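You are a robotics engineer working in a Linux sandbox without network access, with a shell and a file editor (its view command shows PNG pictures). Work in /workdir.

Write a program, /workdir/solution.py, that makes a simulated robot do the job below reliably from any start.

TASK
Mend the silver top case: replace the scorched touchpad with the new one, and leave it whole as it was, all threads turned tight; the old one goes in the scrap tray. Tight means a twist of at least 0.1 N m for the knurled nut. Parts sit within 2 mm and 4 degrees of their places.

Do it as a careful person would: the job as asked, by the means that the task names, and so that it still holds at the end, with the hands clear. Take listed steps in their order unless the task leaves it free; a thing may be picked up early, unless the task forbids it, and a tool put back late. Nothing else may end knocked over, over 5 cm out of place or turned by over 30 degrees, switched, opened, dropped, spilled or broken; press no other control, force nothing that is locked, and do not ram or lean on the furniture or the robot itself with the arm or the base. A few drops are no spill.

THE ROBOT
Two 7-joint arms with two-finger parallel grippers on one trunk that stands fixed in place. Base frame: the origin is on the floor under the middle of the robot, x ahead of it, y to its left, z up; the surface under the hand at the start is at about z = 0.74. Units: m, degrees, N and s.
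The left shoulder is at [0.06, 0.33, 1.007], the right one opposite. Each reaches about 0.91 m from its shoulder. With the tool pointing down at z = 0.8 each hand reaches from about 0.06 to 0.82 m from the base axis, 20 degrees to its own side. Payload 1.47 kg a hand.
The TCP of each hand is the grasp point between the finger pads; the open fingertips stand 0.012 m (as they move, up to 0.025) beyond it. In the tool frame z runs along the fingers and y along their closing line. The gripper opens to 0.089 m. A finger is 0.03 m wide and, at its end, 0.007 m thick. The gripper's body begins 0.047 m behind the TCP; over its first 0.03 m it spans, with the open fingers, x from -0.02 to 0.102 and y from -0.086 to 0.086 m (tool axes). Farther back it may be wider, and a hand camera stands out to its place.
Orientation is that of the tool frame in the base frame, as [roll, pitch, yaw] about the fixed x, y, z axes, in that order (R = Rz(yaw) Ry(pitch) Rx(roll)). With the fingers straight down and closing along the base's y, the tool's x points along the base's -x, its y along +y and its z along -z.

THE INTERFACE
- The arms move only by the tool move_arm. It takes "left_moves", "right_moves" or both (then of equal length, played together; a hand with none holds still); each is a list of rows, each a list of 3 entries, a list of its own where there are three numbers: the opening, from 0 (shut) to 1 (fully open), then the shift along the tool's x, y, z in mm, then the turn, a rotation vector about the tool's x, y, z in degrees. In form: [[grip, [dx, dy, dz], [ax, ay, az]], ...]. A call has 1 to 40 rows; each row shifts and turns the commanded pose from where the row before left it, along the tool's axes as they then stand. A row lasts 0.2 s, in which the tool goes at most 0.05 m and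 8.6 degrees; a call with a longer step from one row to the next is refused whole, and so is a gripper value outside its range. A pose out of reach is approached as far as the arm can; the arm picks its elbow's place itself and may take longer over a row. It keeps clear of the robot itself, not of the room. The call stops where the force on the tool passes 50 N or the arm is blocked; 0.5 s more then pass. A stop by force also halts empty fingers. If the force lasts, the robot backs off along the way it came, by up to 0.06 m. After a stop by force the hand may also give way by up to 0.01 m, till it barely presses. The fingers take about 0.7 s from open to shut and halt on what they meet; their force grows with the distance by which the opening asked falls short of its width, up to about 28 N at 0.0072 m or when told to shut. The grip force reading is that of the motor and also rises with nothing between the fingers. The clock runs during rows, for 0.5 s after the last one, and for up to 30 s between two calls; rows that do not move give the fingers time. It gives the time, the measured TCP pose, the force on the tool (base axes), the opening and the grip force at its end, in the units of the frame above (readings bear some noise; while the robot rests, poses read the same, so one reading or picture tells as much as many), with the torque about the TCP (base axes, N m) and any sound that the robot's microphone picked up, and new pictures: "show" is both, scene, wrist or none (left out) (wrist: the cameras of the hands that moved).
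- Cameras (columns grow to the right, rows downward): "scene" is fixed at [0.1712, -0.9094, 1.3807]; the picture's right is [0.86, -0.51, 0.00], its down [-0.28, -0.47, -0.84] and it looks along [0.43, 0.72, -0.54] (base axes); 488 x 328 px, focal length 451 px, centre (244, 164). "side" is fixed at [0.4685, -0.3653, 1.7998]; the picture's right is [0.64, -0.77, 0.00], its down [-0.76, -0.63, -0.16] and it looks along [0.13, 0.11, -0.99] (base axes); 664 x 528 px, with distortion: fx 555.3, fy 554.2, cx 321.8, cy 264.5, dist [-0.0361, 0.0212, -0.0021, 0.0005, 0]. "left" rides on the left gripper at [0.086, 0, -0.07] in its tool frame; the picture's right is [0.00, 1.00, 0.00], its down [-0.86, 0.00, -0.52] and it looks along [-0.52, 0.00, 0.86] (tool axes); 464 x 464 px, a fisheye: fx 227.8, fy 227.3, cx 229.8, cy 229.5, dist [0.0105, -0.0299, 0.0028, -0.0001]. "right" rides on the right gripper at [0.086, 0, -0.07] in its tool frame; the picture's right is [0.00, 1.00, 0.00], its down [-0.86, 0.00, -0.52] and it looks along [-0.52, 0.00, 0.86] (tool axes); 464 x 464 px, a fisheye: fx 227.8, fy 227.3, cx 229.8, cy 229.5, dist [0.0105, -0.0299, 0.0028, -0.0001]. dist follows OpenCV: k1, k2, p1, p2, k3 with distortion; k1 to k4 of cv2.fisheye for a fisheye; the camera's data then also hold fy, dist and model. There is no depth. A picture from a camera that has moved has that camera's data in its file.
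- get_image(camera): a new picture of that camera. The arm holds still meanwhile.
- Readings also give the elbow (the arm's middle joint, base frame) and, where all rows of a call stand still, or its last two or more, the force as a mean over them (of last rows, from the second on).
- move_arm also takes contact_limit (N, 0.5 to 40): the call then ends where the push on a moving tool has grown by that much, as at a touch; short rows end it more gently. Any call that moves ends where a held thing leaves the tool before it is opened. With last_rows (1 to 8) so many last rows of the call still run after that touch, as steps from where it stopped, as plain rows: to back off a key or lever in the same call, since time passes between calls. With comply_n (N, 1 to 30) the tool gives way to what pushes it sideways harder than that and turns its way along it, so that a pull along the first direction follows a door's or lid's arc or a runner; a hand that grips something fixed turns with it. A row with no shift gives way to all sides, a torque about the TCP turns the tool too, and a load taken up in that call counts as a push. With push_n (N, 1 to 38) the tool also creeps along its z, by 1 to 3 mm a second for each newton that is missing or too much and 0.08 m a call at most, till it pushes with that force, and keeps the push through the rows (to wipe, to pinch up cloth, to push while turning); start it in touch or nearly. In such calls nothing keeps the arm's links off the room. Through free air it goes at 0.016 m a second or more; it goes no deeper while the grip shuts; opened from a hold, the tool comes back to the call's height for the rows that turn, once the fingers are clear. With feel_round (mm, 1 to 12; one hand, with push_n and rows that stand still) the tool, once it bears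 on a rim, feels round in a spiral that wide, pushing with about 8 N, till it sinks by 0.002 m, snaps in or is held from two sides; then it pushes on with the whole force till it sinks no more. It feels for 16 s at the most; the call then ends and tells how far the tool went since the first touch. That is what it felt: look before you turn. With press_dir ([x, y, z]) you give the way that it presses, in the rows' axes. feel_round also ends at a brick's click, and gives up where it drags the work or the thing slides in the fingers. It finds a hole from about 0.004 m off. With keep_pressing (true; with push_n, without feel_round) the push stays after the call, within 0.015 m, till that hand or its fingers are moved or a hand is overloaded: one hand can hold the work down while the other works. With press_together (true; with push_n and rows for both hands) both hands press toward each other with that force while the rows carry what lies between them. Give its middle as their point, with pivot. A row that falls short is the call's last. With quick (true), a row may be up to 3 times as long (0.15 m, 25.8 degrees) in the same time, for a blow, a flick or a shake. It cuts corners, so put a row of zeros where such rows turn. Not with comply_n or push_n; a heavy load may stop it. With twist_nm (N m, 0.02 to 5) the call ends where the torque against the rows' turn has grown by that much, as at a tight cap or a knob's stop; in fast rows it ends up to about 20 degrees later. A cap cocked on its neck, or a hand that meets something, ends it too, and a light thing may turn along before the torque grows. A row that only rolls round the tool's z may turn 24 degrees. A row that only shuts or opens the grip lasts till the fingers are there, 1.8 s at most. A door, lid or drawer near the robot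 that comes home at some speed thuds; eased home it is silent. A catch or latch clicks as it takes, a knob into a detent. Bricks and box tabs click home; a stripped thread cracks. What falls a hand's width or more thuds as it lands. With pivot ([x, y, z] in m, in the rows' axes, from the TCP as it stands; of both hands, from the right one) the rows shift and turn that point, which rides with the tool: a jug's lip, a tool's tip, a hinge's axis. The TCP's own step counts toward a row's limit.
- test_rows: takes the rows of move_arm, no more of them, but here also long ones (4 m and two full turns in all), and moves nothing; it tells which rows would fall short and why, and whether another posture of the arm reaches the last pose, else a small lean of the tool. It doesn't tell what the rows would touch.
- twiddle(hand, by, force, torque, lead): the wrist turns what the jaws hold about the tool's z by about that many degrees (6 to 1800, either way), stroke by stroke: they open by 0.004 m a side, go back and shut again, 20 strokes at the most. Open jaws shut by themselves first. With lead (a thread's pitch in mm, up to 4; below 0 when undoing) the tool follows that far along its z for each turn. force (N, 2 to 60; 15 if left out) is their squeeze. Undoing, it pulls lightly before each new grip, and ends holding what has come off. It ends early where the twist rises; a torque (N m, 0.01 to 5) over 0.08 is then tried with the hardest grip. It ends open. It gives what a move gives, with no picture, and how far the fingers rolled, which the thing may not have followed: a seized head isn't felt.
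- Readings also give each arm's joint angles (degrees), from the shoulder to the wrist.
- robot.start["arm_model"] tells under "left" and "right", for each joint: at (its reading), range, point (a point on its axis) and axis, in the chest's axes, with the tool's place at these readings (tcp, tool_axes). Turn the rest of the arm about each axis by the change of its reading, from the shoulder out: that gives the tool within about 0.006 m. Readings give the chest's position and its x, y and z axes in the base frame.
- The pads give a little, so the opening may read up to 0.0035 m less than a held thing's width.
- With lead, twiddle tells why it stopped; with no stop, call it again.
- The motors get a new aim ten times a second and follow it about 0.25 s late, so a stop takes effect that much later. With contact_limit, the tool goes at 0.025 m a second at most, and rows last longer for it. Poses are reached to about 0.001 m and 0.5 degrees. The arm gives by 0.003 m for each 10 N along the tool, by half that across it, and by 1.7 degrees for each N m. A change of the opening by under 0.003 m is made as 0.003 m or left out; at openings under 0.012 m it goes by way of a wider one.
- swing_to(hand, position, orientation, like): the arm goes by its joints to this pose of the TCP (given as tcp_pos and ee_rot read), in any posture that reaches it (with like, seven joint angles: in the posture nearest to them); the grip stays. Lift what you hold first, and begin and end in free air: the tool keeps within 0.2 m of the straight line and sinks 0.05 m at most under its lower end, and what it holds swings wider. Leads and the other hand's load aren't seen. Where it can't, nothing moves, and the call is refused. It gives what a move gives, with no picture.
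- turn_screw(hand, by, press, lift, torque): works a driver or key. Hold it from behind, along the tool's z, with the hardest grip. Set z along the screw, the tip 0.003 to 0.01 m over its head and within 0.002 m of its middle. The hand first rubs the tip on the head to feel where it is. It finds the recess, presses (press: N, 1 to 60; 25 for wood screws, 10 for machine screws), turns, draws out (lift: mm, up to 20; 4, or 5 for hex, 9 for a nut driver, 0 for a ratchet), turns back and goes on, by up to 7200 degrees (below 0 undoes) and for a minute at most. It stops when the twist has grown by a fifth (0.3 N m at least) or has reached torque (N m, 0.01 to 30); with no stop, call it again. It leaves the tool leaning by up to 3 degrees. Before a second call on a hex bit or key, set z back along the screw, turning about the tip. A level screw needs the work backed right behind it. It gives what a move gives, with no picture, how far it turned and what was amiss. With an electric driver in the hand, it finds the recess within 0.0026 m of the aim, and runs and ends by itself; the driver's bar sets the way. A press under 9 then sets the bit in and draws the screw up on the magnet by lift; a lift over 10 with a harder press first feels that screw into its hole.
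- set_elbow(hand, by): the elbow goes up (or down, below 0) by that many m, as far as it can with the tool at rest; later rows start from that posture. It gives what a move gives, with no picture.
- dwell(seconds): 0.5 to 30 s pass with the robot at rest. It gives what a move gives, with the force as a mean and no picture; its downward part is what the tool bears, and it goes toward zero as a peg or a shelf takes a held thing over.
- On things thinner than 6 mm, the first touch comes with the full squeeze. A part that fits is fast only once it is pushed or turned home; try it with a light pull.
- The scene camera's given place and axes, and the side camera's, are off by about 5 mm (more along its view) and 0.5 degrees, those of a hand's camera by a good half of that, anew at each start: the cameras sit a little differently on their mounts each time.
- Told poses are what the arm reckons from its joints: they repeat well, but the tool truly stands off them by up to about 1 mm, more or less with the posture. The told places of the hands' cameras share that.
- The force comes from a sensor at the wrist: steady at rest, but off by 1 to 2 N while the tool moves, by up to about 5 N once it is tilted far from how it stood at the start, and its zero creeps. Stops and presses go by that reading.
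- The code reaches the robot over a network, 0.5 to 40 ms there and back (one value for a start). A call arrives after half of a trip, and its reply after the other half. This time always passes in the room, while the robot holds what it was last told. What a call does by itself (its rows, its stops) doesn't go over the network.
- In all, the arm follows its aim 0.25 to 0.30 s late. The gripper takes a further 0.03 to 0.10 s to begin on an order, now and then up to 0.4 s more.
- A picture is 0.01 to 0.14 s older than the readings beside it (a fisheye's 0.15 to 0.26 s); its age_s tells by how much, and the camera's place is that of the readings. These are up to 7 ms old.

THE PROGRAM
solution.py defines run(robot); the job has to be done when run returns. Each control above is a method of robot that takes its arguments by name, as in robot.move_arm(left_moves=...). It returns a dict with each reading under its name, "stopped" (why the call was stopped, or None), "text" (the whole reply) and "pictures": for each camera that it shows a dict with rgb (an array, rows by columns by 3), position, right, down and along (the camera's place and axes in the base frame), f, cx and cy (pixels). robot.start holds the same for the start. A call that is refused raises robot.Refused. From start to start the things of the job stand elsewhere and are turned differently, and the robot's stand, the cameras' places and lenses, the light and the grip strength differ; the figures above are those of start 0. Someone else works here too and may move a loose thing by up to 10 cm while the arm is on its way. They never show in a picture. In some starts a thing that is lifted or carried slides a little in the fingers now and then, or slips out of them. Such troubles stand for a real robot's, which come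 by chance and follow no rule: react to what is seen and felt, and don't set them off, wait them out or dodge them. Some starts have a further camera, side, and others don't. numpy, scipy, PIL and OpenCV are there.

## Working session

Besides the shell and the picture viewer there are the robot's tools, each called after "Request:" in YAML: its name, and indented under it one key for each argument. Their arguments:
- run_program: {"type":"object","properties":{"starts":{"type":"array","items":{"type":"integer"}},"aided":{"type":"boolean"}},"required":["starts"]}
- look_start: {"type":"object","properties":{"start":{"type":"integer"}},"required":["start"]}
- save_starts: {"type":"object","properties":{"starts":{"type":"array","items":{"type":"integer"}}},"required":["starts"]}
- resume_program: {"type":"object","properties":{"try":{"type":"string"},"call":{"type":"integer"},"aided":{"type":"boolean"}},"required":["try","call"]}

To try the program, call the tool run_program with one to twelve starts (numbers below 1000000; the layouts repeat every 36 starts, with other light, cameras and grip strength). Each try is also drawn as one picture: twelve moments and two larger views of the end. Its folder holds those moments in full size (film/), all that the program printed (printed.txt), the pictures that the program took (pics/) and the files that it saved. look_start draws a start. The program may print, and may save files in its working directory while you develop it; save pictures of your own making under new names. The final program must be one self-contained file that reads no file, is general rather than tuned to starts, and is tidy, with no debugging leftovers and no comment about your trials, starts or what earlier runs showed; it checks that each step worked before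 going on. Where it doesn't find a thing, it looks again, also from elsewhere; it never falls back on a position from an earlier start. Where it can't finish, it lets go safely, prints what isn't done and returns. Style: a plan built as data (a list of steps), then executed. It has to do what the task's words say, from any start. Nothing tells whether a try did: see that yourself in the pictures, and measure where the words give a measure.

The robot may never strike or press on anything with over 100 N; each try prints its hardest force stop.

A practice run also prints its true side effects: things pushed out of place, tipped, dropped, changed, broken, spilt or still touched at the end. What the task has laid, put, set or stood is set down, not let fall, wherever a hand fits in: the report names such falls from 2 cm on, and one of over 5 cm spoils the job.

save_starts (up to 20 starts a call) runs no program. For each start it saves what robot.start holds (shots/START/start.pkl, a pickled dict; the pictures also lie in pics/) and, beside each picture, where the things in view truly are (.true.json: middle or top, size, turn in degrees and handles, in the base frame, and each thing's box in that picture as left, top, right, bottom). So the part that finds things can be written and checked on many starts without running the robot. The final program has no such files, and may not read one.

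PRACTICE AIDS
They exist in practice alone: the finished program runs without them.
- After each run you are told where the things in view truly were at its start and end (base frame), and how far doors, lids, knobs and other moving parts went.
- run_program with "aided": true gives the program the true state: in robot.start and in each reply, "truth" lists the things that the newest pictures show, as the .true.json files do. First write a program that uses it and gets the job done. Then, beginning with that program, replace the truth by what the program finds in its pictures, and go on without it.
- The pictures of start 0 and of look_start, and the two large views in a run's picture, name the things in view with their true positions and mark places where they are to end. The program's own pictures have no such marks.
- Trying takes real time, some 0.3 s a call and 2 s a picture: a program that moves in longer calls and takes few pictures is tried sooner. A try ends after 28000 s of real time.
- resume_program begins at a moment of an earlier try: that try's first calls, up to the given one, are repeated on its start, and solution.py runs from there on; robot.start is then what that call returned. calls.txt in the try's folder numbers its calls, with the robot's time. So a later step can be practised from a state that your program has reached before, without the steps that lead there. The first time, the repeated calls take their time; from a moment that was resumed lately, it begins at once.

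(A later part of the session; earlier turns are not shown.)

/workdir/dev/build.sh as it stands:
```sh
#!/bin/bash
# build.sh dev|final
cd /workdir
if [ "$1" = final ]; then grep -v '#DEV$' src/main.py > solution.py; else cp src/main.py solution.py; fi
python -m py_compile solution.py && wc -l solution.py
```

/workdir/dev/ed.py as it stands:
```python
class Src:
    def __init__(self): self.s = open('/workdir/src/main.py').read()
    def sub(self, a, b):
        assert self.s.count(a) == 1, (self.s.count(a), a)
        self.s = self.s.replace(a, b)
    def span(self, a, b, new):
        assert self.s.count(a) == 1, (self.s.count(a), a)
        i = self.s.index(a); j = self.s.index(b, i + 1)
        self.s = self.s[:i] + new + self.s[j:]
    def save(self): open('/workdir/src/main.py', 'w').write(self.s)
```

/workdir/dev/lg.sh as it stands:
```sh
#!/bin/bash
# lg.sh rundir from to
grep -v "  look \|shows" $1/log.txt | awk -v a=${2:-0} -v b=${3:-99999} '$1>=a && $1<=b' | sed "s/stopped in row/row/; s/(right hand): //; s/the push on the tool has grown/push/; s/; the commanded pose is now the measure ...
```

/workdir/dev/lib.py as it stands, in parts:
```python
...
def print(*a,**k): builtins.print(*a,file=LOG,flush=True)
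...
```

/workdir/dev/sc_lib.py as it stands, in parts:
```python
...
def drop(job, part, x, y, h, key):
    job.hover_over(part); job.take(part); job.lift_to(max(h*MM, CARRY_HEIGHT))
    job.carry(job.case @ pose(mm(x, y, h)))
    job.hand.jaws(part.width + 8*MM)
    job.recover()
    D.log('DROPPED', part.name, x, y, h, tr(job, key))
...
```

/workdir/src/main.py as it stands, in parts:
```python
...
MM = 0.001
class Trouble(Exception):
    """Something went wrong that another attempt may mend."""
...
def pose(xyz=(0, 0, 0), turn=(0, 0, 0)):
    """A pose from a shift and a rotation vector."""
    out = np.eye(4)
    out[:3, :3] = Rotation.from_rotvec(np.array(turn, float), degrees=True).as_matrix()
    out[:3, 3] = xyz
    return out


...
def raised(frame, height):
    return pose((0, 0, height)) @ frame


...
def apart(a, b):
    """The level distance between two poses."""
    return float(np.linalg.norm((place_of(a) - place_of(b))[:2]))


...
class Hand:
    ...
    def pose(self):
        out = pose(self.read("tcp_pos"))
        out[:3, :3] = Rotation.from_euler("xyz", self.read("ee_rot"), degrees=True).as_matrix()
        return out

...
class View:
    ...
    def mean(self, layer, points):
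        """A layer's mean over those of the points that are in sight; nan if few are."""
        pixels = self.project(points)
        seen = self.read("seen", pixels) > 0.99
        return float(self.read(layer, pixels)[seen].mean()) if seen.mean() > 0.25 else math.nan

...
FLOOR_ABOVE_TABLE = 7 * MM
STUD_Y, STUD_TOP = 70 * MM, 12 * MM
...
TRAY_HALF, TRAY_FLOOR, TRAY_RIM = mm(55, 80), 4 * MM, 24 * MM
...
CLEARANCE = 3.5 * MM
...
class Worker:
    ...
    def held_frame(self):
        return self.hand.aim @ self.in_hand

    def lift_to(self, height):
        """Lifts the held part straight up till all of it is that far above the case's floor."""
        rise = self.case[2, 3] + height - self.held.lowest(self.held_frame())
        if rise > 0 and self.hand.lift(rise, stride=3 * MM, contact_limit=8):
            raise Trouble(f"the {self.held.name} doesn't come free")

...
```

```bash
cd /workdir; python - <<'E'
import glob,re,numpy as np
for f in sorted(glob.glob('runs/0[12]*/log.txt')):
    for l in open(f):
        m=re.search(r'slid \[([^\]]*)\]',l)
        if m:
            v=np.array(m.group(1).split(),float)
            if np.abs(v[:3]).max()>1.4 or np.abs(v[3:]).max()>1.4: print(f[5:-8],l.strip()[:170])
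E
dev/lg.sh runs/026_start104 690 808 150 | grep "mv "; grep -c "left the tool" runs/02[056]*/log.txt
```

```text
017_start4 379.0    held new touchpad in case [16.29 -0.96 6.38 -0.16 -0.45 -0.09] slid [-0.11 -1.79 -0.39 -0.29 0.00 -0.09] [1.]
020_start101 397.5    held new touchpad in case [16.35 -0.90 3.55 0.18 -0.09 0.80] slid [0.31 -1.18 -3.15 0.09 -0.00 -0.18] [1.]
025_start105 686.5    held right nut in case [0.21 -71.16 16.51 -0.02 0.17 0.23] slid [0.28 -1.46 -0.00 0.00 -0.00 -0.00] [0.5 1. ]
025_start105 709.5    held right nut in case [0.04 -71.87 14.85 -0.23 -0.16 -0.12] slid [0.50 -1.80 -0.00 0.00 -0.00 -0.00] [0.58 0.92]
026_start104 693.1    held left nut in case [-0.68 73.30 14.97 -0.01 0.05 -0.10] slid [-0.21 3.16 -0.00 0.00 0.00 -0.00] [0.42 1.  ]
026_start110 522.3    held right nut in case [0.43 -71.69 16.23 -0.02 0.04 -0.28] slid [0.64 -1.51 -0.00 0.00 -0.00 -0.00] [0.58 1.  ]
 696.5 mv 14 {cl 4} F [0.1 0.1 1. ] T [0.0, 0.01, 0.01] w 0.0176 z 0.7913 j7 -77.7 row 4 the force on the tool changed by as much as was asked; the co
 697.7 mv 3 {} F [-1.4 -0.3 4.4] T [0.0, 0.06, 0.01] w 0.0176 z 0.7913 j7 -77.7 
 708.4 mv 28 {} F [ 0. 4. -0.3] T [0.04, 0.0, 0.0] w 0.0172 z 0.7903 j7 -78.1 
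 715.9 mv 14 {cl 4} F [-0.1 0.3 0.4] T [-0.05, -0.02, 0.01] w 0.0172 z 0.791 j7 -77.6 row 4 the force on the tool changed by as much as was asked; the
 717.1 mv 3 {} F [-1.2 0.1 4.2] T [-0.05, 0.04, 0.0] w 0.0172 z 0.791 j7 -77.7 
 727.8 mv 28 {} F [-2.6 5.4 -0.3] T [0.09, 0.02, 0.0] w 0.0172 z 0.7901 j7 -77.8 
 735.2 mv 14 {cl 4} F [0. 0.5 0.2] T [-0.06, -0.03, 0.0] w 0.0172 z 0.7912 j7 -77.7 row 3 the force on the tool changed by as much as was asked; the c
 736.4 mv 3 {} F [-1.8 0. 4.2] T [-0.05, 0.02, 0.0] w 0.0172 z 0.7911 j7 -77.7 
 747.2 mv 28 {} F [-0.7 6.3 -0.5] T [0.11, 0.01, 0.0] w 0.0172 z 0.7903 j7 -77.8 
 751.3 mv 2 {} F [-0.5 0. 4. ] T [-0.04, -0.01, 0.01] w 0.0172 z 0.7911 j7 -77.6 
 753.4 mv 2 {} F [-1.9 -0.4 4.3] T [-0.05, 0.0, 0.0] w 0.0172 z 0.7909 j7 -77.4 
 754.6 mv 14 {cl 4} F [-0.2 0.2 0.8] T [-0.04, -0.01, 0.0] w 0.0172 z 0.791 j7 -77.4 row 3 the force on the tool changed by as much as was asked; the 
 755.8 mv 3 {} F [-1.9 -0.2 4.3] T [-0.03, 0.01, 0.0] w 0.0172 z 0.7909 j7 -77.4 
 766.5 mv 28 {} F [-1.1 6.1 -0.2] T [0.06, 0.01, 0.0] w 0.0172 z 0.7905 j7 -77.0 
 772.7 mv 2 {} F [-1.2 0. 3.9] T [-0.04, 0.02, 0.0] w 0.0172 z 0.7911 j7 -77.3 
 773.9 mv 14 {cl 4} F [-0.2 0.3 0.7] T [-0.06, -0.01, 0.0] w 0.0172 z 0.7911 j7 -77.3 row 3 the force on the tool changed by as much as was asked; the
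 775.1 mv 3 {} F [-1.4 0.1 4.5] T [-0.07, 0.06, 0.0] w 0.0172 z 0.791 j7 -77.3 
 785.7 mv 28 {} F [-1.4 7.7 -0.4] T [0.15, 0.03, 0.0] w 0.0172 z 0.7904 j7 -77.4 
 792.0 mv 2 {} F [-1.9 0. 5.5] T [-0.08, 0.03, 0.01] w 0.0172 z 0.7913 j7 -77.3 
 793.4 mv 14 {cl 4} F [-0.4 0.4 0.9] T [-0.06, -0.01, 0.0] w 0.0172 z 0.7913 j7 -77.3 row 4 the force on the tool changed by as much as was asked; the
 794.6 mv 3 {} F [-1.1 0.2 4.3] T [-0.03, 0.02, 0.01] w 0.0172 z 0.7913 j7 -77.4 
 797.2 mv 10 {} F [-1.4 -0.4 5. ] T [-0.02, 0.05, 0.01] w 0.0172 z 0.7913 j7 136.9 
 805.1 mv 28 {} F [-0.1 0.2 0.2] T [-0.04, -0.01, 0.0] w 0.0 z 0.7901 j7 -64.3 row 28 LEFT
runs/020_start100/log.txt:0
runs/020_start101/log.txt:0
runs/020_start102/log.txt:0
runs/020_start103/log.txt:1
runs/025_start104/log.txt:0
runs/025_start105/log.txt:1
runs/025_start106/log.txt:2
runs/025_start107/log.txt:0
runs/026_start104/log.txt:2
runs/026_start108/log.txt:2
runs/026_start109/log.txt:0
runs/026_start110/log.txt:1
runs/026_start111/log.txt:1
runs/026_start112/log.txt:0
```

```bash
cd /workdir; cat > /tmp/e.py <<'E'
import sys; sys.path.insert(0,'/workdir/dev')
from ed import Src
S=Src()
S.sub('''CLEARANCE = 3.5 * MM
CARRY_HEIGHT = STUD_TOP + CLEARANCE
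''','''CLEARANCE = 6 * MM      # enough for a part that slides a little in the fingers
OVER_STUDS, OVER_TRAY = STUD_TOP + CLEARANCE, TRAY_RIM + CLEARANCE
''')
S.sub('''        height = CARRY_HEIGHT if apart(self.held_frame(), rest) < 0.12 else TRAY_RIM''','''        height = OVER_STUDS if apart(self.held_frame(), rest) < 0.12 else OVER_TRAY''')
S.sub('''        self.lift_to(TRAY_RIM)
        self.in_hand =''','''        self.lift_to(OVER_STUDS + CLEARANCE)
        self.in_hand =''')
S.sub('''        self.lift_to(TRAY_RIM)
        above = raised(self.tray, TRAY_RIM + FLOOR_ABOVE_TABLE)''','''        self.lift_to(OVER_TRAY)
        above = raised(self.tray, FLOOR_ABOVE_TABLE + OVER_TRAY)''')
S.s=S.s.replace('CARRY_HEIGHT + MM','OVER_STUDS').replace('CARRY_HEIGHT','OVER_STUDS')
S.sub('''self.case @ raised(pad.seat, 10 * MM))''','''self.case @ raised(pad.seat, STUD_TOP))''')
S.sub('''        """Sees how the held part sits in the fingers; gives its pose."""''','''        """Sees how the held part sits in the fingers; gives its pose. A nut has to sit as it was taken,
        since a slide downward would look like one sideways."""''')
S.sub('''            if shares.min() > 0.3 and shares.mean() > 0.6:''','''            if shares.min() > 0.3 and shares.mean() > 0.5 and (part.kind != "nut" or apart(frame, expected) < 2 * MM):''')
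S.sub('''            raise Trouble(f"the {part.name} isn't where it just was")''','''            part.misses += 1
            raise Trouble(f"the {part.name} isn't where it just was")''')
S.save()
E
python /tmp/e.py; sed -i 's/CARRY_HEIGHT/OVER_STUDS/' dev/sc_lib.py; dev/build.sh dev
```

```text
1157 solution.py
```

Request:
run_program:
  starts: [113,114,115,116,117,118,119,120]
  aided: true

```text
start 113: the program ran to its end; ended at 691 s after 635 calls; force stops 0; side effects: none; picture: runs/027_start113/film.png
truly, at the start (base frame, m): new touchpad middle [0.323, -0.52, 0.746], turned -39.0 degrees; touchpad bracket middle [0.504, -0.35, 0.756], turned -90.0 degrees; knurled nut middle [0.504, -0.28, 0.758], turned -90.0 degrees; knurled nut middle [0.504, -0.42, 0.758], turned -90.0 degrees; scorched touchpad middle [0.52, -0.35, 0.753], turned -90.0 degrees; scrap tray top [0.64, -0.04, 0.744], turned -90.0 degrees; scrap tray middle [0.64, -0.04, 0.752], turned -90.0 degrees; silver top case middle [0.59, -0.35, 0.752], turned -90.0 degrees; pink foam rest middle [0.515, -0.625, 0.745], turned -90.0 degrees
truly, at the end (base frame, m): new touchpad middle [0.52, -0.35, 0.753], turned -90.0 degrees; touchpad bracket middle [0.504, -0.35, 0.756], turned -90.0 degrees; knurled nut middle [0.504, -0.28, 0.762], turned -78.0 degrees; knurled nut middle [0.504, -0.42, 0.762], turned -61.0 degrees; scorched touchpad middle [0.643, -0.039, 0.75], turned -90.0 degrees; scrap tray top [0.64, -0.04, 0.744], turned -90.0 degrees; silver top case middle [0.59, -0.35, 0.752], turned -90.0 degrees; scrap tray middle [0.64, -0.04, 0.752], turned -90.0 degrees; touchpad leaflet middle [0.869, -0.333, 0.873], turned -90.0 degrees; pink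 foam rest middle [0.515, -0.625, 0.745], turned -90.0 degrees
take off the right nut: injected
take off the left nut: injected
take off the bracket: injected
put the scorched touchpad in the scrap tray: injected
put the scorched touchpad in the scrap tray: injected
fit the new touchpad: the new touchpad isn't where it just was
fit the new touchpad: injected
fit the new touchpad: injected
fit the new touchpad: injected
start the right nut on its stud: injected
start the left nut on its stud: injected
start the left nut on its stud: injected
start the left nut on its stud: injected
ALL DONE

start 114: the program ran to its end; ended at 748 s after 668 calls; force stops 1, the hardest at 50 N; side effects: none; picture: runs/027_start114/film.png
truly, at the start (base frame, m): new touchpad middle [0.576, -0.536, 0.752], turned 90.0 degrees; touchpad bracket middle [0.504, -0.25, 0.756], turned -90.0 degrees; knurled nut middle [0.504, -0.18, 0.758], turned -90.0 degrees; knurled nut middle [0.504, -0.32, 0.758], turned -90.0 degrees; scorched touchpad middle [0.52, -0.25, 0.753], turned -90.0 degrees; scrap tray top [0.64, 0.06, 0.744], turned -90.0 degrees; scrap tray middle [0.64, 0.06, 0.752], turned -90.0 degrees; pink foam rest middle [0.532, -0.524, 0.745], turned -102.0 degrees; silver top case middle [0.59, -0.25, 0.752], turned -90.0 degrees
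truly, at the end (base frame, m): new touchpad middle [0.521, -0.249, 0.753], turned -90.0 degrees; touchpad bracket middle [0.505, -0.249, 0.756], turned -90.0 degrees; knurled nut middle [0.505, -0.18, 0.762], turned -132.0 degrees; knurled nut middle [0.505, -0.32, 0.763], turned 167.0 degrees; scorched touchpad middle [0.644, 0.061, 0.75], turned -91.0 degrees; scrap tray top [0.64, 0.06, 0.744], turned -90.0 degrees; silver top case middle [0.591, -0.25, 0.752], turned -90.0 degrees; scrap tray middle [0.64, 0.06, 0.752], turned -90.0 degrees; touchpad leaflet middle [0.862, -0.325, 0.873], turned -93.0 degrees; pink foam rest middle [0.532, -0.524, 0.745], turned -102.0 degrees
take off the left nut: injected
take off the bracket: injected
take off the bracket: injected
fit the new touchpad: injected
fit the bracket: injected
fit the bracket: injected
fit the bracket: stopped in row 1 (right hand): the force on the tool passed its limit at 50 N (the readings are from after the stop); the commanded pose is now the measured one
fit the bracket: injected
start the right nut on its stud: injected
start the right nut on its stud: injected
start the left nut on its stud: injected
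start the left nut on its stud: injected
start the left nut on its stud: injected
ALL DONE

start 115: the program ran to its end; ended at 644 s after 592 calls; force stops 0; side effects: none; picture: runs/027_start115/film.png
truly, at the start (base frame, m): new touchpad middle [0.421, -0.499, 0.746], turned -92.0 degrees; touchpad bracket middle [0.504, -0.25, 0.756], turned -90.0 degrees; knurled nut middle [0.504, -0.18, 0.758], turned -90.0 degrees; knurled nut middle [0.504, -0.32, 0.758], turned -90.0 degrees; scorched touchpad middle [0.52, -0.25, 0.753], turned -90.0 degrees; scrap tray top [0.64, 0.06, 0.744], turned -90.0 degrees; pink foam rest middle [0.515, -0.525, 0.745], turned -90.0 degrees; scrap tray middle [0.64, 0.06, 0.752], turned -90.0 degrees; silver top case middle [0.59, -0.25, 0.752], turned -90.0 degrees
truly, at the end (base frame, m): new touchpad middle [0.52, -0.251, 0.753], turned -90.0 degrees; touchpad bracket middle [0.504, -0.25, 0.756], turned -90.0 degrees; knurled nut middle [0.504, -0.18, 0.762], turned -87.0 degrees; knurled nut middle [0.504, -0.32, 0.763], turned 164.0 degrees; scorched touchpad middle [0.638, 0.062, 0.75], turned -90.0 degrees; scrap tray top [0.64, 0.06, 0.744], turned -90.0 degrees; silver top case middle [0.59, -0.25, 0.752], turned -90.0 degrees; scrap tray middle [0.64, 0.06, 0.752], turned -90.0 degrees; touchpad leaflet middle [0.852, -0.275, 0.873], turned -83.0 degrees; pink foam rest middle [0.515, -0.525, 0.745], turned -90.0 degrees
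take off the right nut: injected
take off the bracket: injected
take off the bracket: injected
take off the bracket: injected
put the scorched touchpad in the scrap tray: injected
put the scorched touchpad in the scrap tray: injected
fit the new touchpad: injected
fit the new touchpad: injected
fit the new touchpad: injected
fit the bracket: injected
start the right nut on its stud: injected
start the left nut on its stud: injected
start the left nut on its stud: injected
ALL DONE

start 116: the program ran to its end; ended at 708 s after 595 calls; force stops 0; side effects: none; picture: runs/027_start116/film.png
truly, at the start (base frame, m): new touchpad middle [0.495, -0.626, 0.746], turned -5.0 degrees; touchpad bracket middle [0.604, -0.35, 0.756], turned -90.0 degrees; knurled nut middle [0.604, -0.28, 0.758], turned -90.0 degrees; knurled nut middle [0.604, -0.42, 0.758], turned -90.0 degrees; scorched touchpad middle [0.62, -0.35, 0.753], turned -90.0 degrees; scrap tray top [0.74, -0.04, 0.744], turned -90.0 degrees; scrap tray middle [0.74, -0.04, 0.752], turned -90.0 degrees; pink foam rest middle [0.615, -0.625, 0.745], turned -90.0 degrees
truly, at the end (base frame, m): new touchpad middle [0.62, -0.351, 0.753], turned -90.0 degrees; touchpad bracket middle [0.605, -0.351, 0.756], turned -90.0 degrees; knurled nut middle [0.604, -0.281, 0.762], turned -94.0 degrees; knurled nut middle [0.604, -0.421, 0.762], turned -83.0 degrees; scorched touchpad middle [0.741, -0.038, 0.75], turned -90.0 degrees; scrap tray top [0.74, -0.04, 0.744], turned -90.0 degrees; silver top case middle [0.69, -0.351, 0.752], turned -90.0 degrees; scrap tray middle [0.74, -0.04, 0.752], turned -90.0 degrees; touchpad leaflet middle [0.952, -0.296, 0.873], turned -93.0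 degrees; pink foam rest middle [0.615, -0.625, 0.745], turned -90.0 degrees
take off the bracket: injected
take off the bracket: injected
take off the bracket: injected
put the scorched touchpad in the scrap tray: injected
put the scorched touchpad in the scrap tray: injected
fit the new touchpad: injected
start the right nut on its stud: injected
start the right nut on its stud: injected
start the left nut on its stud: injected
start the left nut on its stud: injected
ALL DONE

start 117: the program ran to its end; ended at 705 s after 634 calls; force stops 0; side effects: none; picture: runs/027_start117/film.png
truly, at the start (base frame, m): new touchpad middle [0.664, -0.645, 0.746], turned -85.0 degrees; touchpad bracket middle [0.504, -0.3, 0.756], turned -90.0 degrees; knurled nut middle [0.504, -0.23, 0.758], turned -90.0 degrees; knurled nut middle [0.504, -0.37, 0.758], turned -90.0 degrees; scorched touchpad middle [0.52, -0.3, 0.753], turned -90.0 degrees; scrap tray top [0.64, 0.01, 0.744], turned -90.0 degrees; pink foam rest middle [0.515, -0.575, 0.745], turned -90.0 degrees; scrap tray middle [0.64, 0.01, 0.752], turned -90.0 degrees; silver top case middle [0.59, -0.3, 0.752], turned -90.0 degrees
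truly, at the end (base frame, m): new touchpad middle [0.521, -0.299, 0.753], turned -90.0 degrees; touchpad bracket middle [0.513, -0.298, 0.761], turned -90.0 degrees; knurled nut middle [0.506, -0.192, 0.752], turned 164.0 degrees; knurled nut middle [0.505, -0.414, 0.752], turned 165.0 degrees; scorched touchpad middle [0.638, 0.009, 0.75], turned -90.0 degrees; scrap tray top [0.64, 0.01, 0.744], turned -90.0 degrees; silver top case middle [0.591, -0.3, 0.752], turned -90.0 degrees; pink foam rest middle [0.515, -0.575, 0.745], turned -90.0 degrees; touchpad leaflet middle [0.875, -0.301, 0.873], turned -90.0 degrees; scrap tray middle [0.64, 0.01, 0.752], turned -90.0 degrees
take off the right nut: injected
take off the left nut: injected
take off the left nut: injected
put the scorched touchpad in the scrap tray: injected
put the scorched touchpad in the scrap tray: injected
put the scorched touchpad in the scrap tray: injected
fit the new touchpad: injected
fit the new touchpad: injected
fit the new touchpad: injected
fit the bracket: injected
fit the bracket: injected
fit the bracket: the fingers shut to 8.0 mm, not 22 mm
fit the bracket: the fingers shut to 8.0 mm, not 22 mm
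fit the bracket: the fingers shut to 8.4 mm, not 22 mm
fit the bracket: the fingers shut to 8.4 mm, not 22 mm
fit the bracket: the fingers shut to 8.0 mm, not 22 mm
fit the bracket: the fingers shut to 7.6 mm, not 22 mm
fit the bracket: the fingers shut to 8.4 mm, not 22 mm
fit the bracket: the fingers shut to 6.7 mm, not 22 mm
fit the bracket: the fingers shut to 6.3 mm, not 22 mm
fit the bracket: the fingers shut to 7.6 mm, not 22 mm
FAILED fit the bracket

start 118: the program ran to its end; ended at 807 s after 711 calls; force stops 0; side effects: none; picture: runs/027_start118/film.png
truly, at the start (base frame, m): new touchpad middle [0.608, -0.648, 0.753], turned -56.0 degrees; touchpad bracket middle [0.554, -0.3, 0.756], turned -90.0 degrees; knurled nut middle [0.554, -0.23, 0.758], turned -90.0 degrees; knurled nut middle [0.554, -0.37, 0.758], turned -90.0 degrees; scorched touchpad middle [0.57, -0.3, 0.753], turned -90.0 degrees; scrap tray top [0.69, 0.01, 0.744], turned -90.0 degrees; scrap tray middle [0.69, 0.01, 0.752], turned -90.0 degrees; silver top case middle [0.64, -0.3, 0.752], turned -90.0 degrees; pink foam rest middle [0.647, -0.641, 0.745], turned -85.0 degrees
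truly, at the end (base frame, m): new touchpad middle [0.57, -0.299, 0.753], turned -90.0 degrees; touchpad bracket middle [0.554, -0.299, 0.756], turned -90.0 degrees; knurled nut middle [0.554, -0.229, 0.762], turned -98.0 degrees; knurled nut middle [0.554, -0.369, 0.762], turned -86.0 degrees; scorched touchpad middle [0.689, 0.014, 0.75], turned -90.0 degrees; scrap tray top [0.69, 0.01, 0.744], turned -90.0 degrees; silver top case middle [0.64, -0.299, 0.752], turned -90.0 degrees; scrap tray middle [0.69, 0.01, 0.752], turned -90.0 degrees; touchpad leaflet middle [0.892, -0.394, 0.873], turned -90.0 degrees
take off the bracket: injected
take off the bracket: injected
put the scorched touchpad in the scrap tray: injected
put the scorched touchpad in the scrap tray: injected
put the scorched touchpad in the scrap tray: injected
fit the bracket: injected
fit the bracket: the fingers shut to 8.4 mm, not 22 mm
fit the bracket: the fingers shut to 5.6 mm, not 22 mm
fit the bracket: the fingers shut to 8.8 mm, not 22 mm
fit the bracket: the fingers shut to 8.4 mm, not 22 mm
fit the bracket: the fingers shut to 5.6 mm, not 22 mm
fit the bracket: the fingers shut to 0.0 mm, not 22 mm
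fit the bracket: injected
start the right nut on its stud: injected
start the right nut on its stud: injected
start the right nut on its stud: injected
start the left nut on its stud: injected
ALL DONE

start 119: the program ran to its end; ended at 815 s after 696 calls; force stops 0; side effects: none; picture: runs/027_start119/film.png
truly, at the start (base frame, m): new touchpad middle [0.707, -0.564, 0.746], turned -25.0 degrees; touchpad bracket middle [0.554, -0.3, 0.756], turned -90.0 degrees; knurled nut middle [0.554, -0.23, 0.758], turned -90.0 degrees; knurled nut middle [0.554, -0.37, 0.758], turned -90.0 degrees; scorched touchpad middle [0.57, -0.3, 0.753], turned -90.0 degrees; scrap tray top [0.69, 0.01, 0.744], turned -90.0 degrees; pink foam rest middle [0.565, -0.575, 0.745], turned -90.0 degrees; silver top case middle [0.64, -0.3, 0.752], turned -90.0 degrees
truly, at the end (base frame, m): new touchpad middle [0.571, -0.3, 0.753], turned -90.0 degrees; touchpad bracket middle [0.555, -0.299, 0.756], turned -90.0 degrees; knurled nut middle [0.555, -0.23, 0.762], turned -33.0 degrees; knurled nut middle [0.555, -0.37, 0.762], turned 95.0 degrees; scorched touchpad middle [0.691, 0.01, 0.75], turned -90.0 degrees; scrap tray top [0.69, 0.01, 0.744], turned -90.0 degrees; silver top case middle [0.641, -0.3, 0.752], turned -90.0 degrees; scrap tray middle [0.69, 0.01, 0.752], turned -90.0 degrees; touchpad leaflet middle [0.901, -0.364, 0.873], turned -88.0 degrees; pink foam rest middle [0.565, -0.575, 0.745], turned -90.0 degrees
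take off the right nut: injected
take off the left nut: injected
take off the bracket: injected
take off the bracket: injected
take off the bracket: injected
put the scorched touchpad in the scrap tray: injected
put the scorched touchpad in the scrap tray: injected
put the scorched touchpad in the scrap tray: the part slipped out of the fingers
put the scorched touchpad in the scrap tray: injected
fit the new touchpad: injected
fit the new touchpad: injected
fit the new touchpad: injected
start the right nut on its stud: injected
start the right nut on its stud: injected
start the left nut on its stud: injected
ALL DONE

start 120: the program ran to its end; ended at 897 s after 817 calls; force stops 0; side effects: none; picture: runs/027_start120/film.png
truly, at the start (base frame, m): new touchpad middle [0.514, -0.477, 0.753], turned 174.0 degrees; touchpad bracket middle [0.504, -0.25, 0.756], turned -90.0 degrees; knurled nut middle [0.504, -0.18, 0.758], turned -90.0 degrees; knurled nut middle [0.504, -0.32, 0.758], turned -90.0 degrees; scorched touchpad middle [0.52, -0.25, 0.753], turned -90.0 degrees; scrap tray top [0.64, 0.06, 0.744], turned -90.0 degrees; scrap tray middle [0.64, 0.06, 0.752], turned -90.0 degrees; pink foam rest middle [0.48, -0.526, 0.745], turned -94.0 degrees; silver top case middle [0.59, -0.25, 0.752], turned -90.0 degrees
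truly, at the end (base frame, m): new touchpad middle [0.52, -0.251, 0.753], turned -90.0 degrees; touchpad bracket middle [0.505, -0.251, 0.756], turned -90.0 degrees; knurled nut middle [0.504, -0.18, 0.762], turned -48.0 degrees; knurled nut middle [0.504, -0.32, 0.762], turned -157.0 degrees; scorched touchpad middle [0.643, 0.062, 0.75], turned -90.0 degrees; scrap tray top [0.64, 0.06, 0.744], turned -90.0 degrees; silver top case middle [0.59, -0.25, 0.752], turned -90.0 degrees; scrap tray middle [0.64, 0.06, 0.752], turned -90.0 degrees; pink foam rest middle [0.48, -0.526, 0.745], turned -94.0 degrees; touchpad leaflet middle [0.869, -0.347, 0.873], turned -91.0 degrees
take off the left nut: the part slipped out of the fingers
take off the left nut: the fingers don't get down beside the left nut
take off the left nut: the fingers shut to 0.0 mm, not 18 mm
take off the left nut: injected
fit the new touchpad: injected
fit the new touchpad: injected
fit the new touchpad: injected
fit the bracket: injected
fit the bracket: injected
fit the bracket: injected
start the right nut on its stud: injected
start the right nut on its stud: the part slipped out of the fingers
start the right nut on its stud: injected
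start the right nut on its stud: injected
start the right nut on its stud: the right nut doesn't sit right in the fingers
start the left nut on its stud: injected
start the left nut on its stud: injected
start the left nut on its stud: injected
ALL DONE
```

```bash
cd /workdir; ls; ls dev runs | head -100; wc -l src/main.py; cat dev/build.sh; cat dev/lg.sh
```

```text
__pycache__
all_truth.txt
dev
pics
runs
shots
solution.py
src
start0
dev:
__pycache__
build.sh
cam.py
crop.py
dv.py
ed.py
exp014.py
hooks.py
lg.sh
lib.py
main_v1.py
mont.py
moves.py
nutpairs.py
off.py
pk.py
sc_lib.py
scenario.py
scenario_019.py
scenario_inject.py
showlog.sh
vis.py

runs:
003_start0
004_start0
005_start0
006_start0
007_start0
008_start0
009_start0
010_start0
010_start15
010_start17
010_start3
010_start4
010_start7
010_start8
010_start9
011_start0
011_start4
011_start7
012_start4
013_start4
014_start12
014_start13
014_start2
014_start8
015_start2
015_start4
016_start4
017_start4
018_start4
019_start4
020_start100
020_start101
020_start102
020_start103
021_start4
022_start103
023_start4
024_start103
025_start104
025_start105
025_start106
025_start107
026_start104
026_start108
026_start109
026_start110
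026_start111
026_start112
027_start113
027_start114
027_start115
027_start116
027_start117
027_start118
027_start119
027_start120
1157 src/main.py
#!/bin/bash
# build.sh dev|final
cd /workdir
if [ "$1" = final ]; then grep -v '#DEV$' src/main.py > solution.py; else cp src/main.py solution.py; fi
python -m py_compile solution.py && wc -l solution.py
#!/bin/bash
# lg.sh rundir from to
grep -v "  look \|shows" $1/log.txt | awk -v a=${2:-0} -v b=${3:-99999} '$1>=a && $1<=b' | sed "s/stopped in row/row/; s/(right hand): //; s/the push on the tool has grown/push/; s/; the commanded pose is now the measured one//; s/{'contact_limit': /{cl /; s/the held thing left the tool.*/LEFT/" | tr -s ' ' | cut -c1-${4:-210}
```

```bash
cd /workdir; sed -n 1,420p src/main.py
```

```text
"""Replaces the scorched touchpad of the silver top case with the new one.

The right hand does the work and sees with its own camera. Parts are found by their colours and then
measured by fitting their outlines to the picture. A step of the plan looks at its part and works on it
till it sees its goal reached, so it also carries on from a part that has slipped or been moved.
"""
import math
from contextlib import suppress
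from dataclasses import dataclass, replace
from functools import partial
from itertools import accumulate
from typing import Callable

import cv2
import numpy as np
from scipy.spatial.transform import Rotation
import sys; sys.path.insert(0, '/workdir/dev'); import hooks as D  #DEV

MM = 0.001


class Trouble(Exception):
    """Something went wrong that another attempt may mend."""


# ------------------------------------------------------------------ poses (4 x 4; m and degrees)

def mm(*values):
    return np.array(values, float) * MM


def pose(xyz=(0, 0, 0), turn=(0, 0, 0)):
    """A pose from a shift and a rotation vector."""
    out = np.eye(4)
    out[:3, :3] = Rotation.from_rotvec(np.array(turn, float), degrees=True).as_matrix()
    out[:3, 3] = xyz
    return out


def level(xyz=(0, 0, 0), heading=0.0):
    return pose(xyz, (0, 0, heading))


def downward(xyz=(0, 0, 0), heading=0.0):
    """The tool pointing down. At heading 0 it closes along y and has its camera toward -x."""
    return level(xyz, heading) @ np.diag([-1.0, 1.0, -1.0, 1.0])


def raised(frame, height):
    return pose((0, 0, height)) @ frame


def apply(frame, points):
    return np.asarray(points, float) @ frame[:3, :3].T + frame[:3, 3]


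def between(a, b):
    """Pose b as seen from pose a."""
    return np.linalg.inv(a) @ b


def place_of(frame):
    return frame[:3, 3]


def turn_of(frame):
    return Rotation.from_matrix(frame[:3, :3]).as_rotvec(degrees=True)


def heading_of(frame):
    return math.degrees(math.atan2(-frame[0, 1], frame[1, 1]))


def tilt_of(frame):
    return math.degrees(math.acos(min(abs(frame[2, 2]), 1.0)))


def apart(a, b):
    """The level distance between two poses."""
    return float(np.linalg.norm((place_of(a) - place_of(b))[:2]))


def wrap(angle, period=360.0):
    return (angle + period / 2) % period - period / 2


def squared(frame, model, symmetry):
    """The frame, turned by a multiple of that angle so that it comes closest to the model's heading."""
    off = wrap(heading_of(model) - heading_of(frame))
    return frame @ level(heading=off - wrap(off, symmetry))


def nearest_on(path, frame):
    """The pose on a straight path that lies nearest to the frame."""
    nearest = min(path, key=lambda point: np.linalg.norm(place_of(point) - place_of(frame)))
    way = place_of(path[-1]) - place_of(path[0])
    return pose(way * (way @ (place_of(frame) - place_of(nearest))) / (way @ way + 1e-12)) @ nearest


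# ------------------------------------------------------------------ the hand

FULL_OPENING = 0.0888
SHOULDER = np.array([0.06, -0.33, 1.007])
WRIST_LIMIT = 155.0
MOST_ROWS = 40


def finger_reach(opening):
    """How far the fingertips stand beyond the TCP."""
    return MM * float(np.interp(opening / MM, [0, 12, 26, 34, 45, 58, 70, 89],
                                [24.4, 25.2, 25.2, 24.8, 23.9, 21.6, 18.9, 12.4]))


def in_reach(tool):
    shoulder = apply(np.linalg.inv(tool), SHOULDER)
    return math.hypot(math.hypot(*shoulder[:2]) - 0.076, shoulder[2] + 0.247) < 0.636


def leaned_into_reach(tool):
    """The tool pose, leaned outward about the fingertips no more than the arm needs to get there and above."""
    tips = pose(apply(tool, (0, 0, finger_reach(0))))
    axis = np.cross(place_of(tool) - SHOULDER, (0, 0, 1))
    for lean in range(31):
        leaned = tips @ pose(turn=lean * axis / np.linalg.norm(axis)) @ between(tips, tool)
        if in_reach(leaned) and in_reach(raised(leaned, 0.035)):
            return leaned
    raise Trouble("the place is out of reach")


class Hand:
    """One arm and its gripper. Keeps track of the commanded pose, from which the robot's rows count."""

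    def __init__(self, robot, side):
        self.robot, self.side, self.reply = robot, side, robot.start
        self.aim = self.pose
        self.opening = self.width
        self.held_width = 0.0

    def read(self, name):
        return self.reply[f"{self.side}_{name}"]

    @property
    def pose(self):
        out = pose(self.read("tcp_pos"))
        out[:3, :3] = Rotation.from_euler("xyz", self.read("ee_rot"), degrees=True).as_matrix()
        return out

    @property
    def width(self):
        return self.read("width")

    @property
    def wrist(self):
        return self.read("joint angles")[6]

    def wrist_at(self, target):
        """About where the last joint will stand at the target."""
        bearings = [math.degrees(math.atan2(*(place_of(p) - SHOULDER)[1::-1])) for p in (self.aim, target)]
        return wrap(self.wrist + 1.2 * (bearings[1] - bearings[0]) - heading_of(target) + heading_of(self.aim))

    def play(self, steps, **guards):
        """Runs steps, each a pose relative to the one before. Tells whether a guard ended them."""
        grip = min(self.opening / FULL_OPENING, 1.0)
        for first in range(0, len(steps), MOST_ROWS):
            batch = steps[first:first + MOST_ROWS]
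            rows = [[grip, (place_of(step) / MM).tolist(), turn_of(step).tolist()] for step in batch]
            self.reply = self.robot.move_arm(**{f"{self.side}_moves": rows}, **guards)
            stopped, path = self.reply["stopped"], list(accumulate([self.aim, *batch], np.matmul))
            miss = between(path[-1], self.pose)
            D.moved(self, rows, guards, miss)  #DEV
            short = np.linalg.norm(place_of(miss)) > 10 * MM or np.linalg.norm(turn_of(miss)) > 3
            if stopped and "row's line" in stopped:
                self.aim = nearest_on(path, self.pose)
            else:
                self.aim = self.pose if stopped or short else path[-1]
            if self.width < self.held_width - 4 * MM:
                self.held_width = 0.0
                raise Trouble("the part slipped out of the fingers")
            if stopped and guards:
                return True
            if stopped or short:
                raise Trouble(stopped or "the arm fell short of its aim")
        return False

    def move(self, target, stride=0.04, spin=None, **guards):
        """Goes straight to the target; spin is the change of heading that it rolls through on the way."""
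        start = self.aim
        spin = wrap(heading_of(target) - heading_of(start)) if spin is None else spin
        shift = place_of(target) - place_of(start)
        lean = turn_of(target @ np.linalg.inv(start @ level(heading=-spin)))
        count = math.ceil(max(np.linalg.norm(shift) / stride, (abs(spin) + np.linalg.norm(lean)) / 8.4, 1))
        path = [pose(place_of(start) + t * shift, t * lean) @ pose(turn=turn_of(start)) @ level(heading=-t * spin)
                for t in np.linspace(0, 1, count + 1)]
        return self.play([between(a, b) for a, b in zip(path, path[1:])], **guards)

    def travel(self, target, **options):
        """Moves through free air, turning that way round which keeps the last joint within its range.
        Small errors add up along the rows, so the aim is then corrected by the measured place."""
        unturned = pose(place_of(target), turn_of(self.aim))
        drift = wrap(self.wrist_at(unturned) - self.wrist)
        self.move(target, spin=self.wrist + drift - self.wrist_at(target), **options)
        miss = place_of(self.pose) - place_of(target)
        if np.linalg.norm(miss) > 0.9 * MM:
            D.log('      drift', (miss / MM).round(2))  #DEV
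            self.aim = pose(0.7 * miss) @ self.aim

    def lift(self, height, **options):
        return self.move(raised(self.aim, height), **options)

    def feel_down(self, depth, force=2.0):
        """Sinks slowly; tells whether it touched."""
        return self.lift(-depth, stride=MM, contact_limit=force)

    def roll(self, angle, **guards):
        """Turns about the tool's axis; a positive angle tightens a nut."""
        count = max(math.ceil(abs(angle) / 23.9), 1)
        return self.play([level(heading=angle / count)] * count, **guards)

    def jaws(self, opening):
        self.opening, self.held_width = opening, 0.0
        self.play([np.eye(4)])

    def grasp(self, width):
        """Shuts the fingers on something of that width."""
        self.jaws(0.0)
        if abs(self.width - width) > 2.5 * MM:
            raise Trouble(f"the fingers shut to {self.width / MM:.1f} mm, not {width / MM:.0f} mm")
        self.held_width = width

    def twist_tight(self, pitch, torque):
        """Tightens a nut by the robot's own strokes; tells whether the torque was reached."""
        self.held_width = 0.0
        self.reply = self.robot.twiddle(hand=self.side, by=720, lead=pitch / MM, force=20, torque=torque)
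        self.aim, self.opening = self.pose, self.width
        D.log('twiddle', self.reply['stopped'], D.extra(self.reply), D.six(self.pose))  #DEV
        return "torque asked for" in (self.reply["stopped"] or "")

    def picture(self):
        self.reply = self.robot.dwell(seconds=0.5)
        D.shot = self.robot.get_image(camera=self.side); return D.shot["pictures"][self.side]  #DEV
        return self.robot.get_image(camera=self.side)["pictures"][self.side]


# ------------------------------------------------------------------ pictures

def ramp(value, low, high):
    return np.clip((value - low) / (high - low), 0, 1)


def told_camera(picture):
    out = np.eye(4)
    out[:3] = np.column_stack([picture[key] for key in ("right", "down", "along", "position")])
    return out


class View:
    """A fisheye picture of the hand's camera, split into layers, with the poses of the camera and the tool."""

    def __init__(self, picture, camera, tool, opening, gains):
        self.lens, self.camera, self.tool = picture, camera, tool
        rgb = cv2.GaussianBlur((picture["rgb"] * gains).astype(np.float32), (0, 0), 0.7)
        r, g, b = cv2.split(rgb)
        top = rgb.max(axis=2) + 10
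        self.layers = {
            "r": r, "g": g, "b": b,
            "light": (r + g + b) / 3,
            "green": g - (r + b) / 2,
            "gold": (r + g) / 2 - b,
            "is green": ramp((g - np.maximum(r, b)) / top, 0.03, 0.12),
            "is gold": ramp((g - b) / top, 0.15, 0.3) * ramp((r - g) / top, -0.08, -0.02),
            "is red": ramp((r - g) / top, 0.4, 0.5) * ramp((g - b) / top, 0.25, 0.15),
            "seen": self.clear_of_gripper(r.shape, opening),
        }

    def clear_of_gripper(self, shape, opening):
        down, right = (np.indices(shape) - np.reshape([self.lens["cy"], self.lens["cx"]], (2, 1, 1))) / self.lens["f"]
        clear = ((np.hypot(right, down) < 1) & (down < 0.35)).astype(np.float32)
        tip = finger_reach(opening) + 1.5 * MM
        for side in (-1, 1):
            corners = [(x, side * (opening / 2 + y), z) for x in (-0.017, 0.017)
                       for z, thickness in ((tip, 0.009), (tip - 0.05, 0.016)) for y in (-1.5 * MM, thickness)]
            pixels = self.project(apply(self.tool, corners)).round().astype(np.int32)
            cv2.fillConvexPoly(clear, cv2.convexHull(pixels), 0)
        return clear

    def project(self, points, camera=None):
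        local = apply(np.linalg.inv(self.camera if camera is None else camera), points)
        radius = np.hypot(local[..., 0], local[..., 1]) + 1e-12
        angle = np.minimum(np.arctan2(radius, local[..., 2]), 1.5)
        scale = angle * np.polyval([*self.lens["dist"][::-1], 1], angle ** 2) / radius
        return local[..., :2] * scale[..., None] * (self.lens["f"], self.lens["fy"]) + (self.lens["cx"], self.lens["cy"])

    def read(self, layer, pixels):
        columns, rows = (np.atleast_2d(pixels[..., axis]).astype(np.float32) for axis in (0, 1))
        return cv2.remap(self.layers[layer], columns, rows, cv2.INTER_LINEAR).reshape(pixels.shape[:-1])

    def mean(self, layer, points):
        """A layer's mean over those of the points that are in sight; nan if few are."""
        pixels = self.project(points)
        seen = self.read("seen", pixels) > 0.99
        return float(self.read(layer, pixels)[seen].mean()) if seen.mean() > 0.25 else math.nan

    def blob(self, layer, point):
        """The pixels of the sizeable patch of a colour that lies nearest to a point."""
        count, labels, sizes, centres = cv2.connectedComponentsWithStats((self.layers[layer] > 0.5).astype(np.uint8))
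        patches = [label for label in range(1, count) if sizes[label, cv2.CC_STAT_AREA] > 100]
        nearest = min(patches, key=lambda label: np.linalg.norm(centres[label] - self.project(point)), default=0)
        return np.argwhere(labels == nearest)[:, ::-1]


class Overhead:
    """A view redrawn as seen from above, for a level square round a point."""

    def __init__(self, view, middle, half, step):
        self.view, self.step = view, step
        ticks = np.arange(-half, half, step)
        self.points = np.stack([*np.meshgrid(ticks, ticks), np.zeros((len(ticks),) * 2)], -1) + middle
        self.pixels = view.project(self.points)
        self.seen = self.layer("seen")

    def layer(self, name):
        return self.view.read(name, self.pixels)

    def peaks(self, response, least, spacing, count):
        size = 2 * round(spacing / self.step) + 1
        crests = (response >= cv2.dilate(response, np.ones((size, size), np.uint8))) & (response > least)
        return sorted(zip(*np.nonzero(crests)), key=lambda cell: -response[cell])[:count]

    def shapes(self, layer, half_x, half_y, least, rounded=False):
        """Level poses at which a box or a disc is filled with a colour that ends at its outline, the best first."""
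        margin = 0.4 * half_x
        cells = math.ceil((math.hypot(half_x, half_y) + margin) / self.step)
        x, y = np.meshgrid(*[np.arange(-cells, cells + 1) * self.step] * 2)
        colour = (self.layer(layer) - 0.2) * self.seen
        headings, responses = [0] if rounded else range(-90, 90, 5), []
        for angle in np.radians(headings):
            u, v = x * math.cos(angle) + y * math.sin(angle), y * math.cos(angle) - x * math.sin(angle)
            beyond = np.hypot(u, v) - half_x if rounded else np.maximum(np.abs(u) - half_x, np.abs(v) - half_y)
            inner, rim = beyond < 0, (beyond >= 0) & (beyond < margin)
            responses.append(cv2.filter2D(colour, -1, ((1.0 * inner - rim) / inner.sum()).astype(np.float32)))
        best, which = np.max(responses, 0), np.argmax(responses, 0)
        return [level(self.points[cell], headings[which[cell]]) for cell in self.peaks(best, least, half_x, 6)]


# ------------------------------------------------------------------ fitting outlines

# How far a fit may plausibly move a part: mm along its x, y, z and degrees about them.
FREE = (20, 20, 20, 15, 15, 15)
UNROLLED = (20, 20, 20, 15, 0, 15)
UPRIGHT = (20, 20, 20, 0, 0, 0)
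SLIDING = (20, 20, 0, 0, 0, 0)


@dataclass
class Outline:
    """Points on an edge of a part, each with the direction in which a layer of the picture falls off."""
    points: np.ndarray
    falling: np.ndarray
    layer: str
    reach: float


def circle(middle, radius, layer, count, hollow=False):
    angles = np.arange(count) * 2 * math.pi / count
    outward = np.column_stack([np.cos(angles), np.sin(angles), np.zeros(count)])
    return Outline(middle + radius * outward, -outward if hollow else outward, layer, 0.8 * radius)


def rectangle(middle, half_x, half_y, layer, spacing, hollow=False):
    def ticks(half):
        return np.linspace(spacing - half, half - spacing, round(2 * half / spacing) - 1)
    sides = [((sign * half_x, y, 0), (sign, 0, 0)) for sign in (-1, 1) for y in ticks(half_y)]
    ends = [((x, sign * half_y, 0), (0, sign, 0)) for sign in (-1, 1) for x in ticks(half_x)]
    points, outward = np.array(sides + ends, float).transpose(1, 0, 2)
    return Outline(middle + points, -outward if hollow else outward, layer, half_x / 2)


def patch(middle, half_x, half_y):
    return np.array([middle + (x * half_x, y * half_y, 0) for x in np.linspace(-1, 1, 5) for y in np.linspace(-1, 1, 5)])


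class Trace:
    """Where a picture shows the edges of a part's outlines, sought across each of their points."""

    def __init__(self, view, outlines, frame, reach):
        self.view = view
        columns = [self.seek(outline, frame, min(reach, outline.reach)) for outline in outlines]
        self.pixels, self.normals, self.found, self.in_sight = (np.concatenate(column) for column in zip(*columns))
        self.points = np.concatenate([outline.points for outline in outlines])
        self.owners = np.concatenate([[i] * len(outline.points) for i, outline in enumerate(outlines)])

    def seek(self, outline, frame, reach):
        view = self.view
        points, falling = apply(frame, outline.points), outline.falling @ frame[:3, :3].T
        pixels = view.project(points)
        along = view.project(points + MM * np.cross(frame[:3, 2], falling)) - pixels
        along /= np.linalg.norm(along, axis=1, keepdims=True) + 1e-9
        normals = view.project(points + MM * falling) - pixels
        normals -= along * (normals * along).sum(1, keepdims=True)
        pixels_per_mm = np.linalg.norm(normals, axis=1, keepdims=True) + 1e-9
        normals /= pixels_per_mm
        span = np.clip(pixels_per_mm * reach / MM, 1.5, 30)
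        offsets = np.arange(-2 * math.ceil(span.max()) - 2, 2 * math.ceil(span.max()) + 3) / 2
        line = pixels[:, None] + offsets[:, None] * normals[:, None]
        profile = sum(view.read(outline.layer, line + shift * along[:, None]) for shift in (-0.7, 0, 0.7)) / 3
        fall = (profile[:, :-2] - profile[:, 2:]) / (view.read("light", line).mean(1, keepdims=True) + 20)
        offsets = offsets[1:-1]
        usable = (np.abs(offsets) <= span) & (view.read("seen", line[:, 1:-1]) > 0.99)
        best = np.argmax((fall * usable * (1 - 0.4 * np.abs(offsets) / span))[:, 1:-1], 1) + 1
        each = np.arange(len(best))
        before, peak, after = (fall[each, best + k] for k in (-1, 0, 1))
        shift = offsets[best] + 0.25 * np.clip((before - after) / np.minimum(before - 2 * peak + after, -1e-6), -2, 2)
        in_sight = view.read("seen", pixels) > 0.99
        return pixels + shift[:, None] * normals, normals, in_sight & usable[each, best] & (peak > 0.025), in_sight

    def errors(self, frame, camera=None):
        """The distances, in pixels, of the edges found from the outlines of a part at that pose."""
        misses = self.view.project(apply(frame, self.points), camera) - self.pixels
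        return (misses * self.normals).sum(1)[self.found]
```

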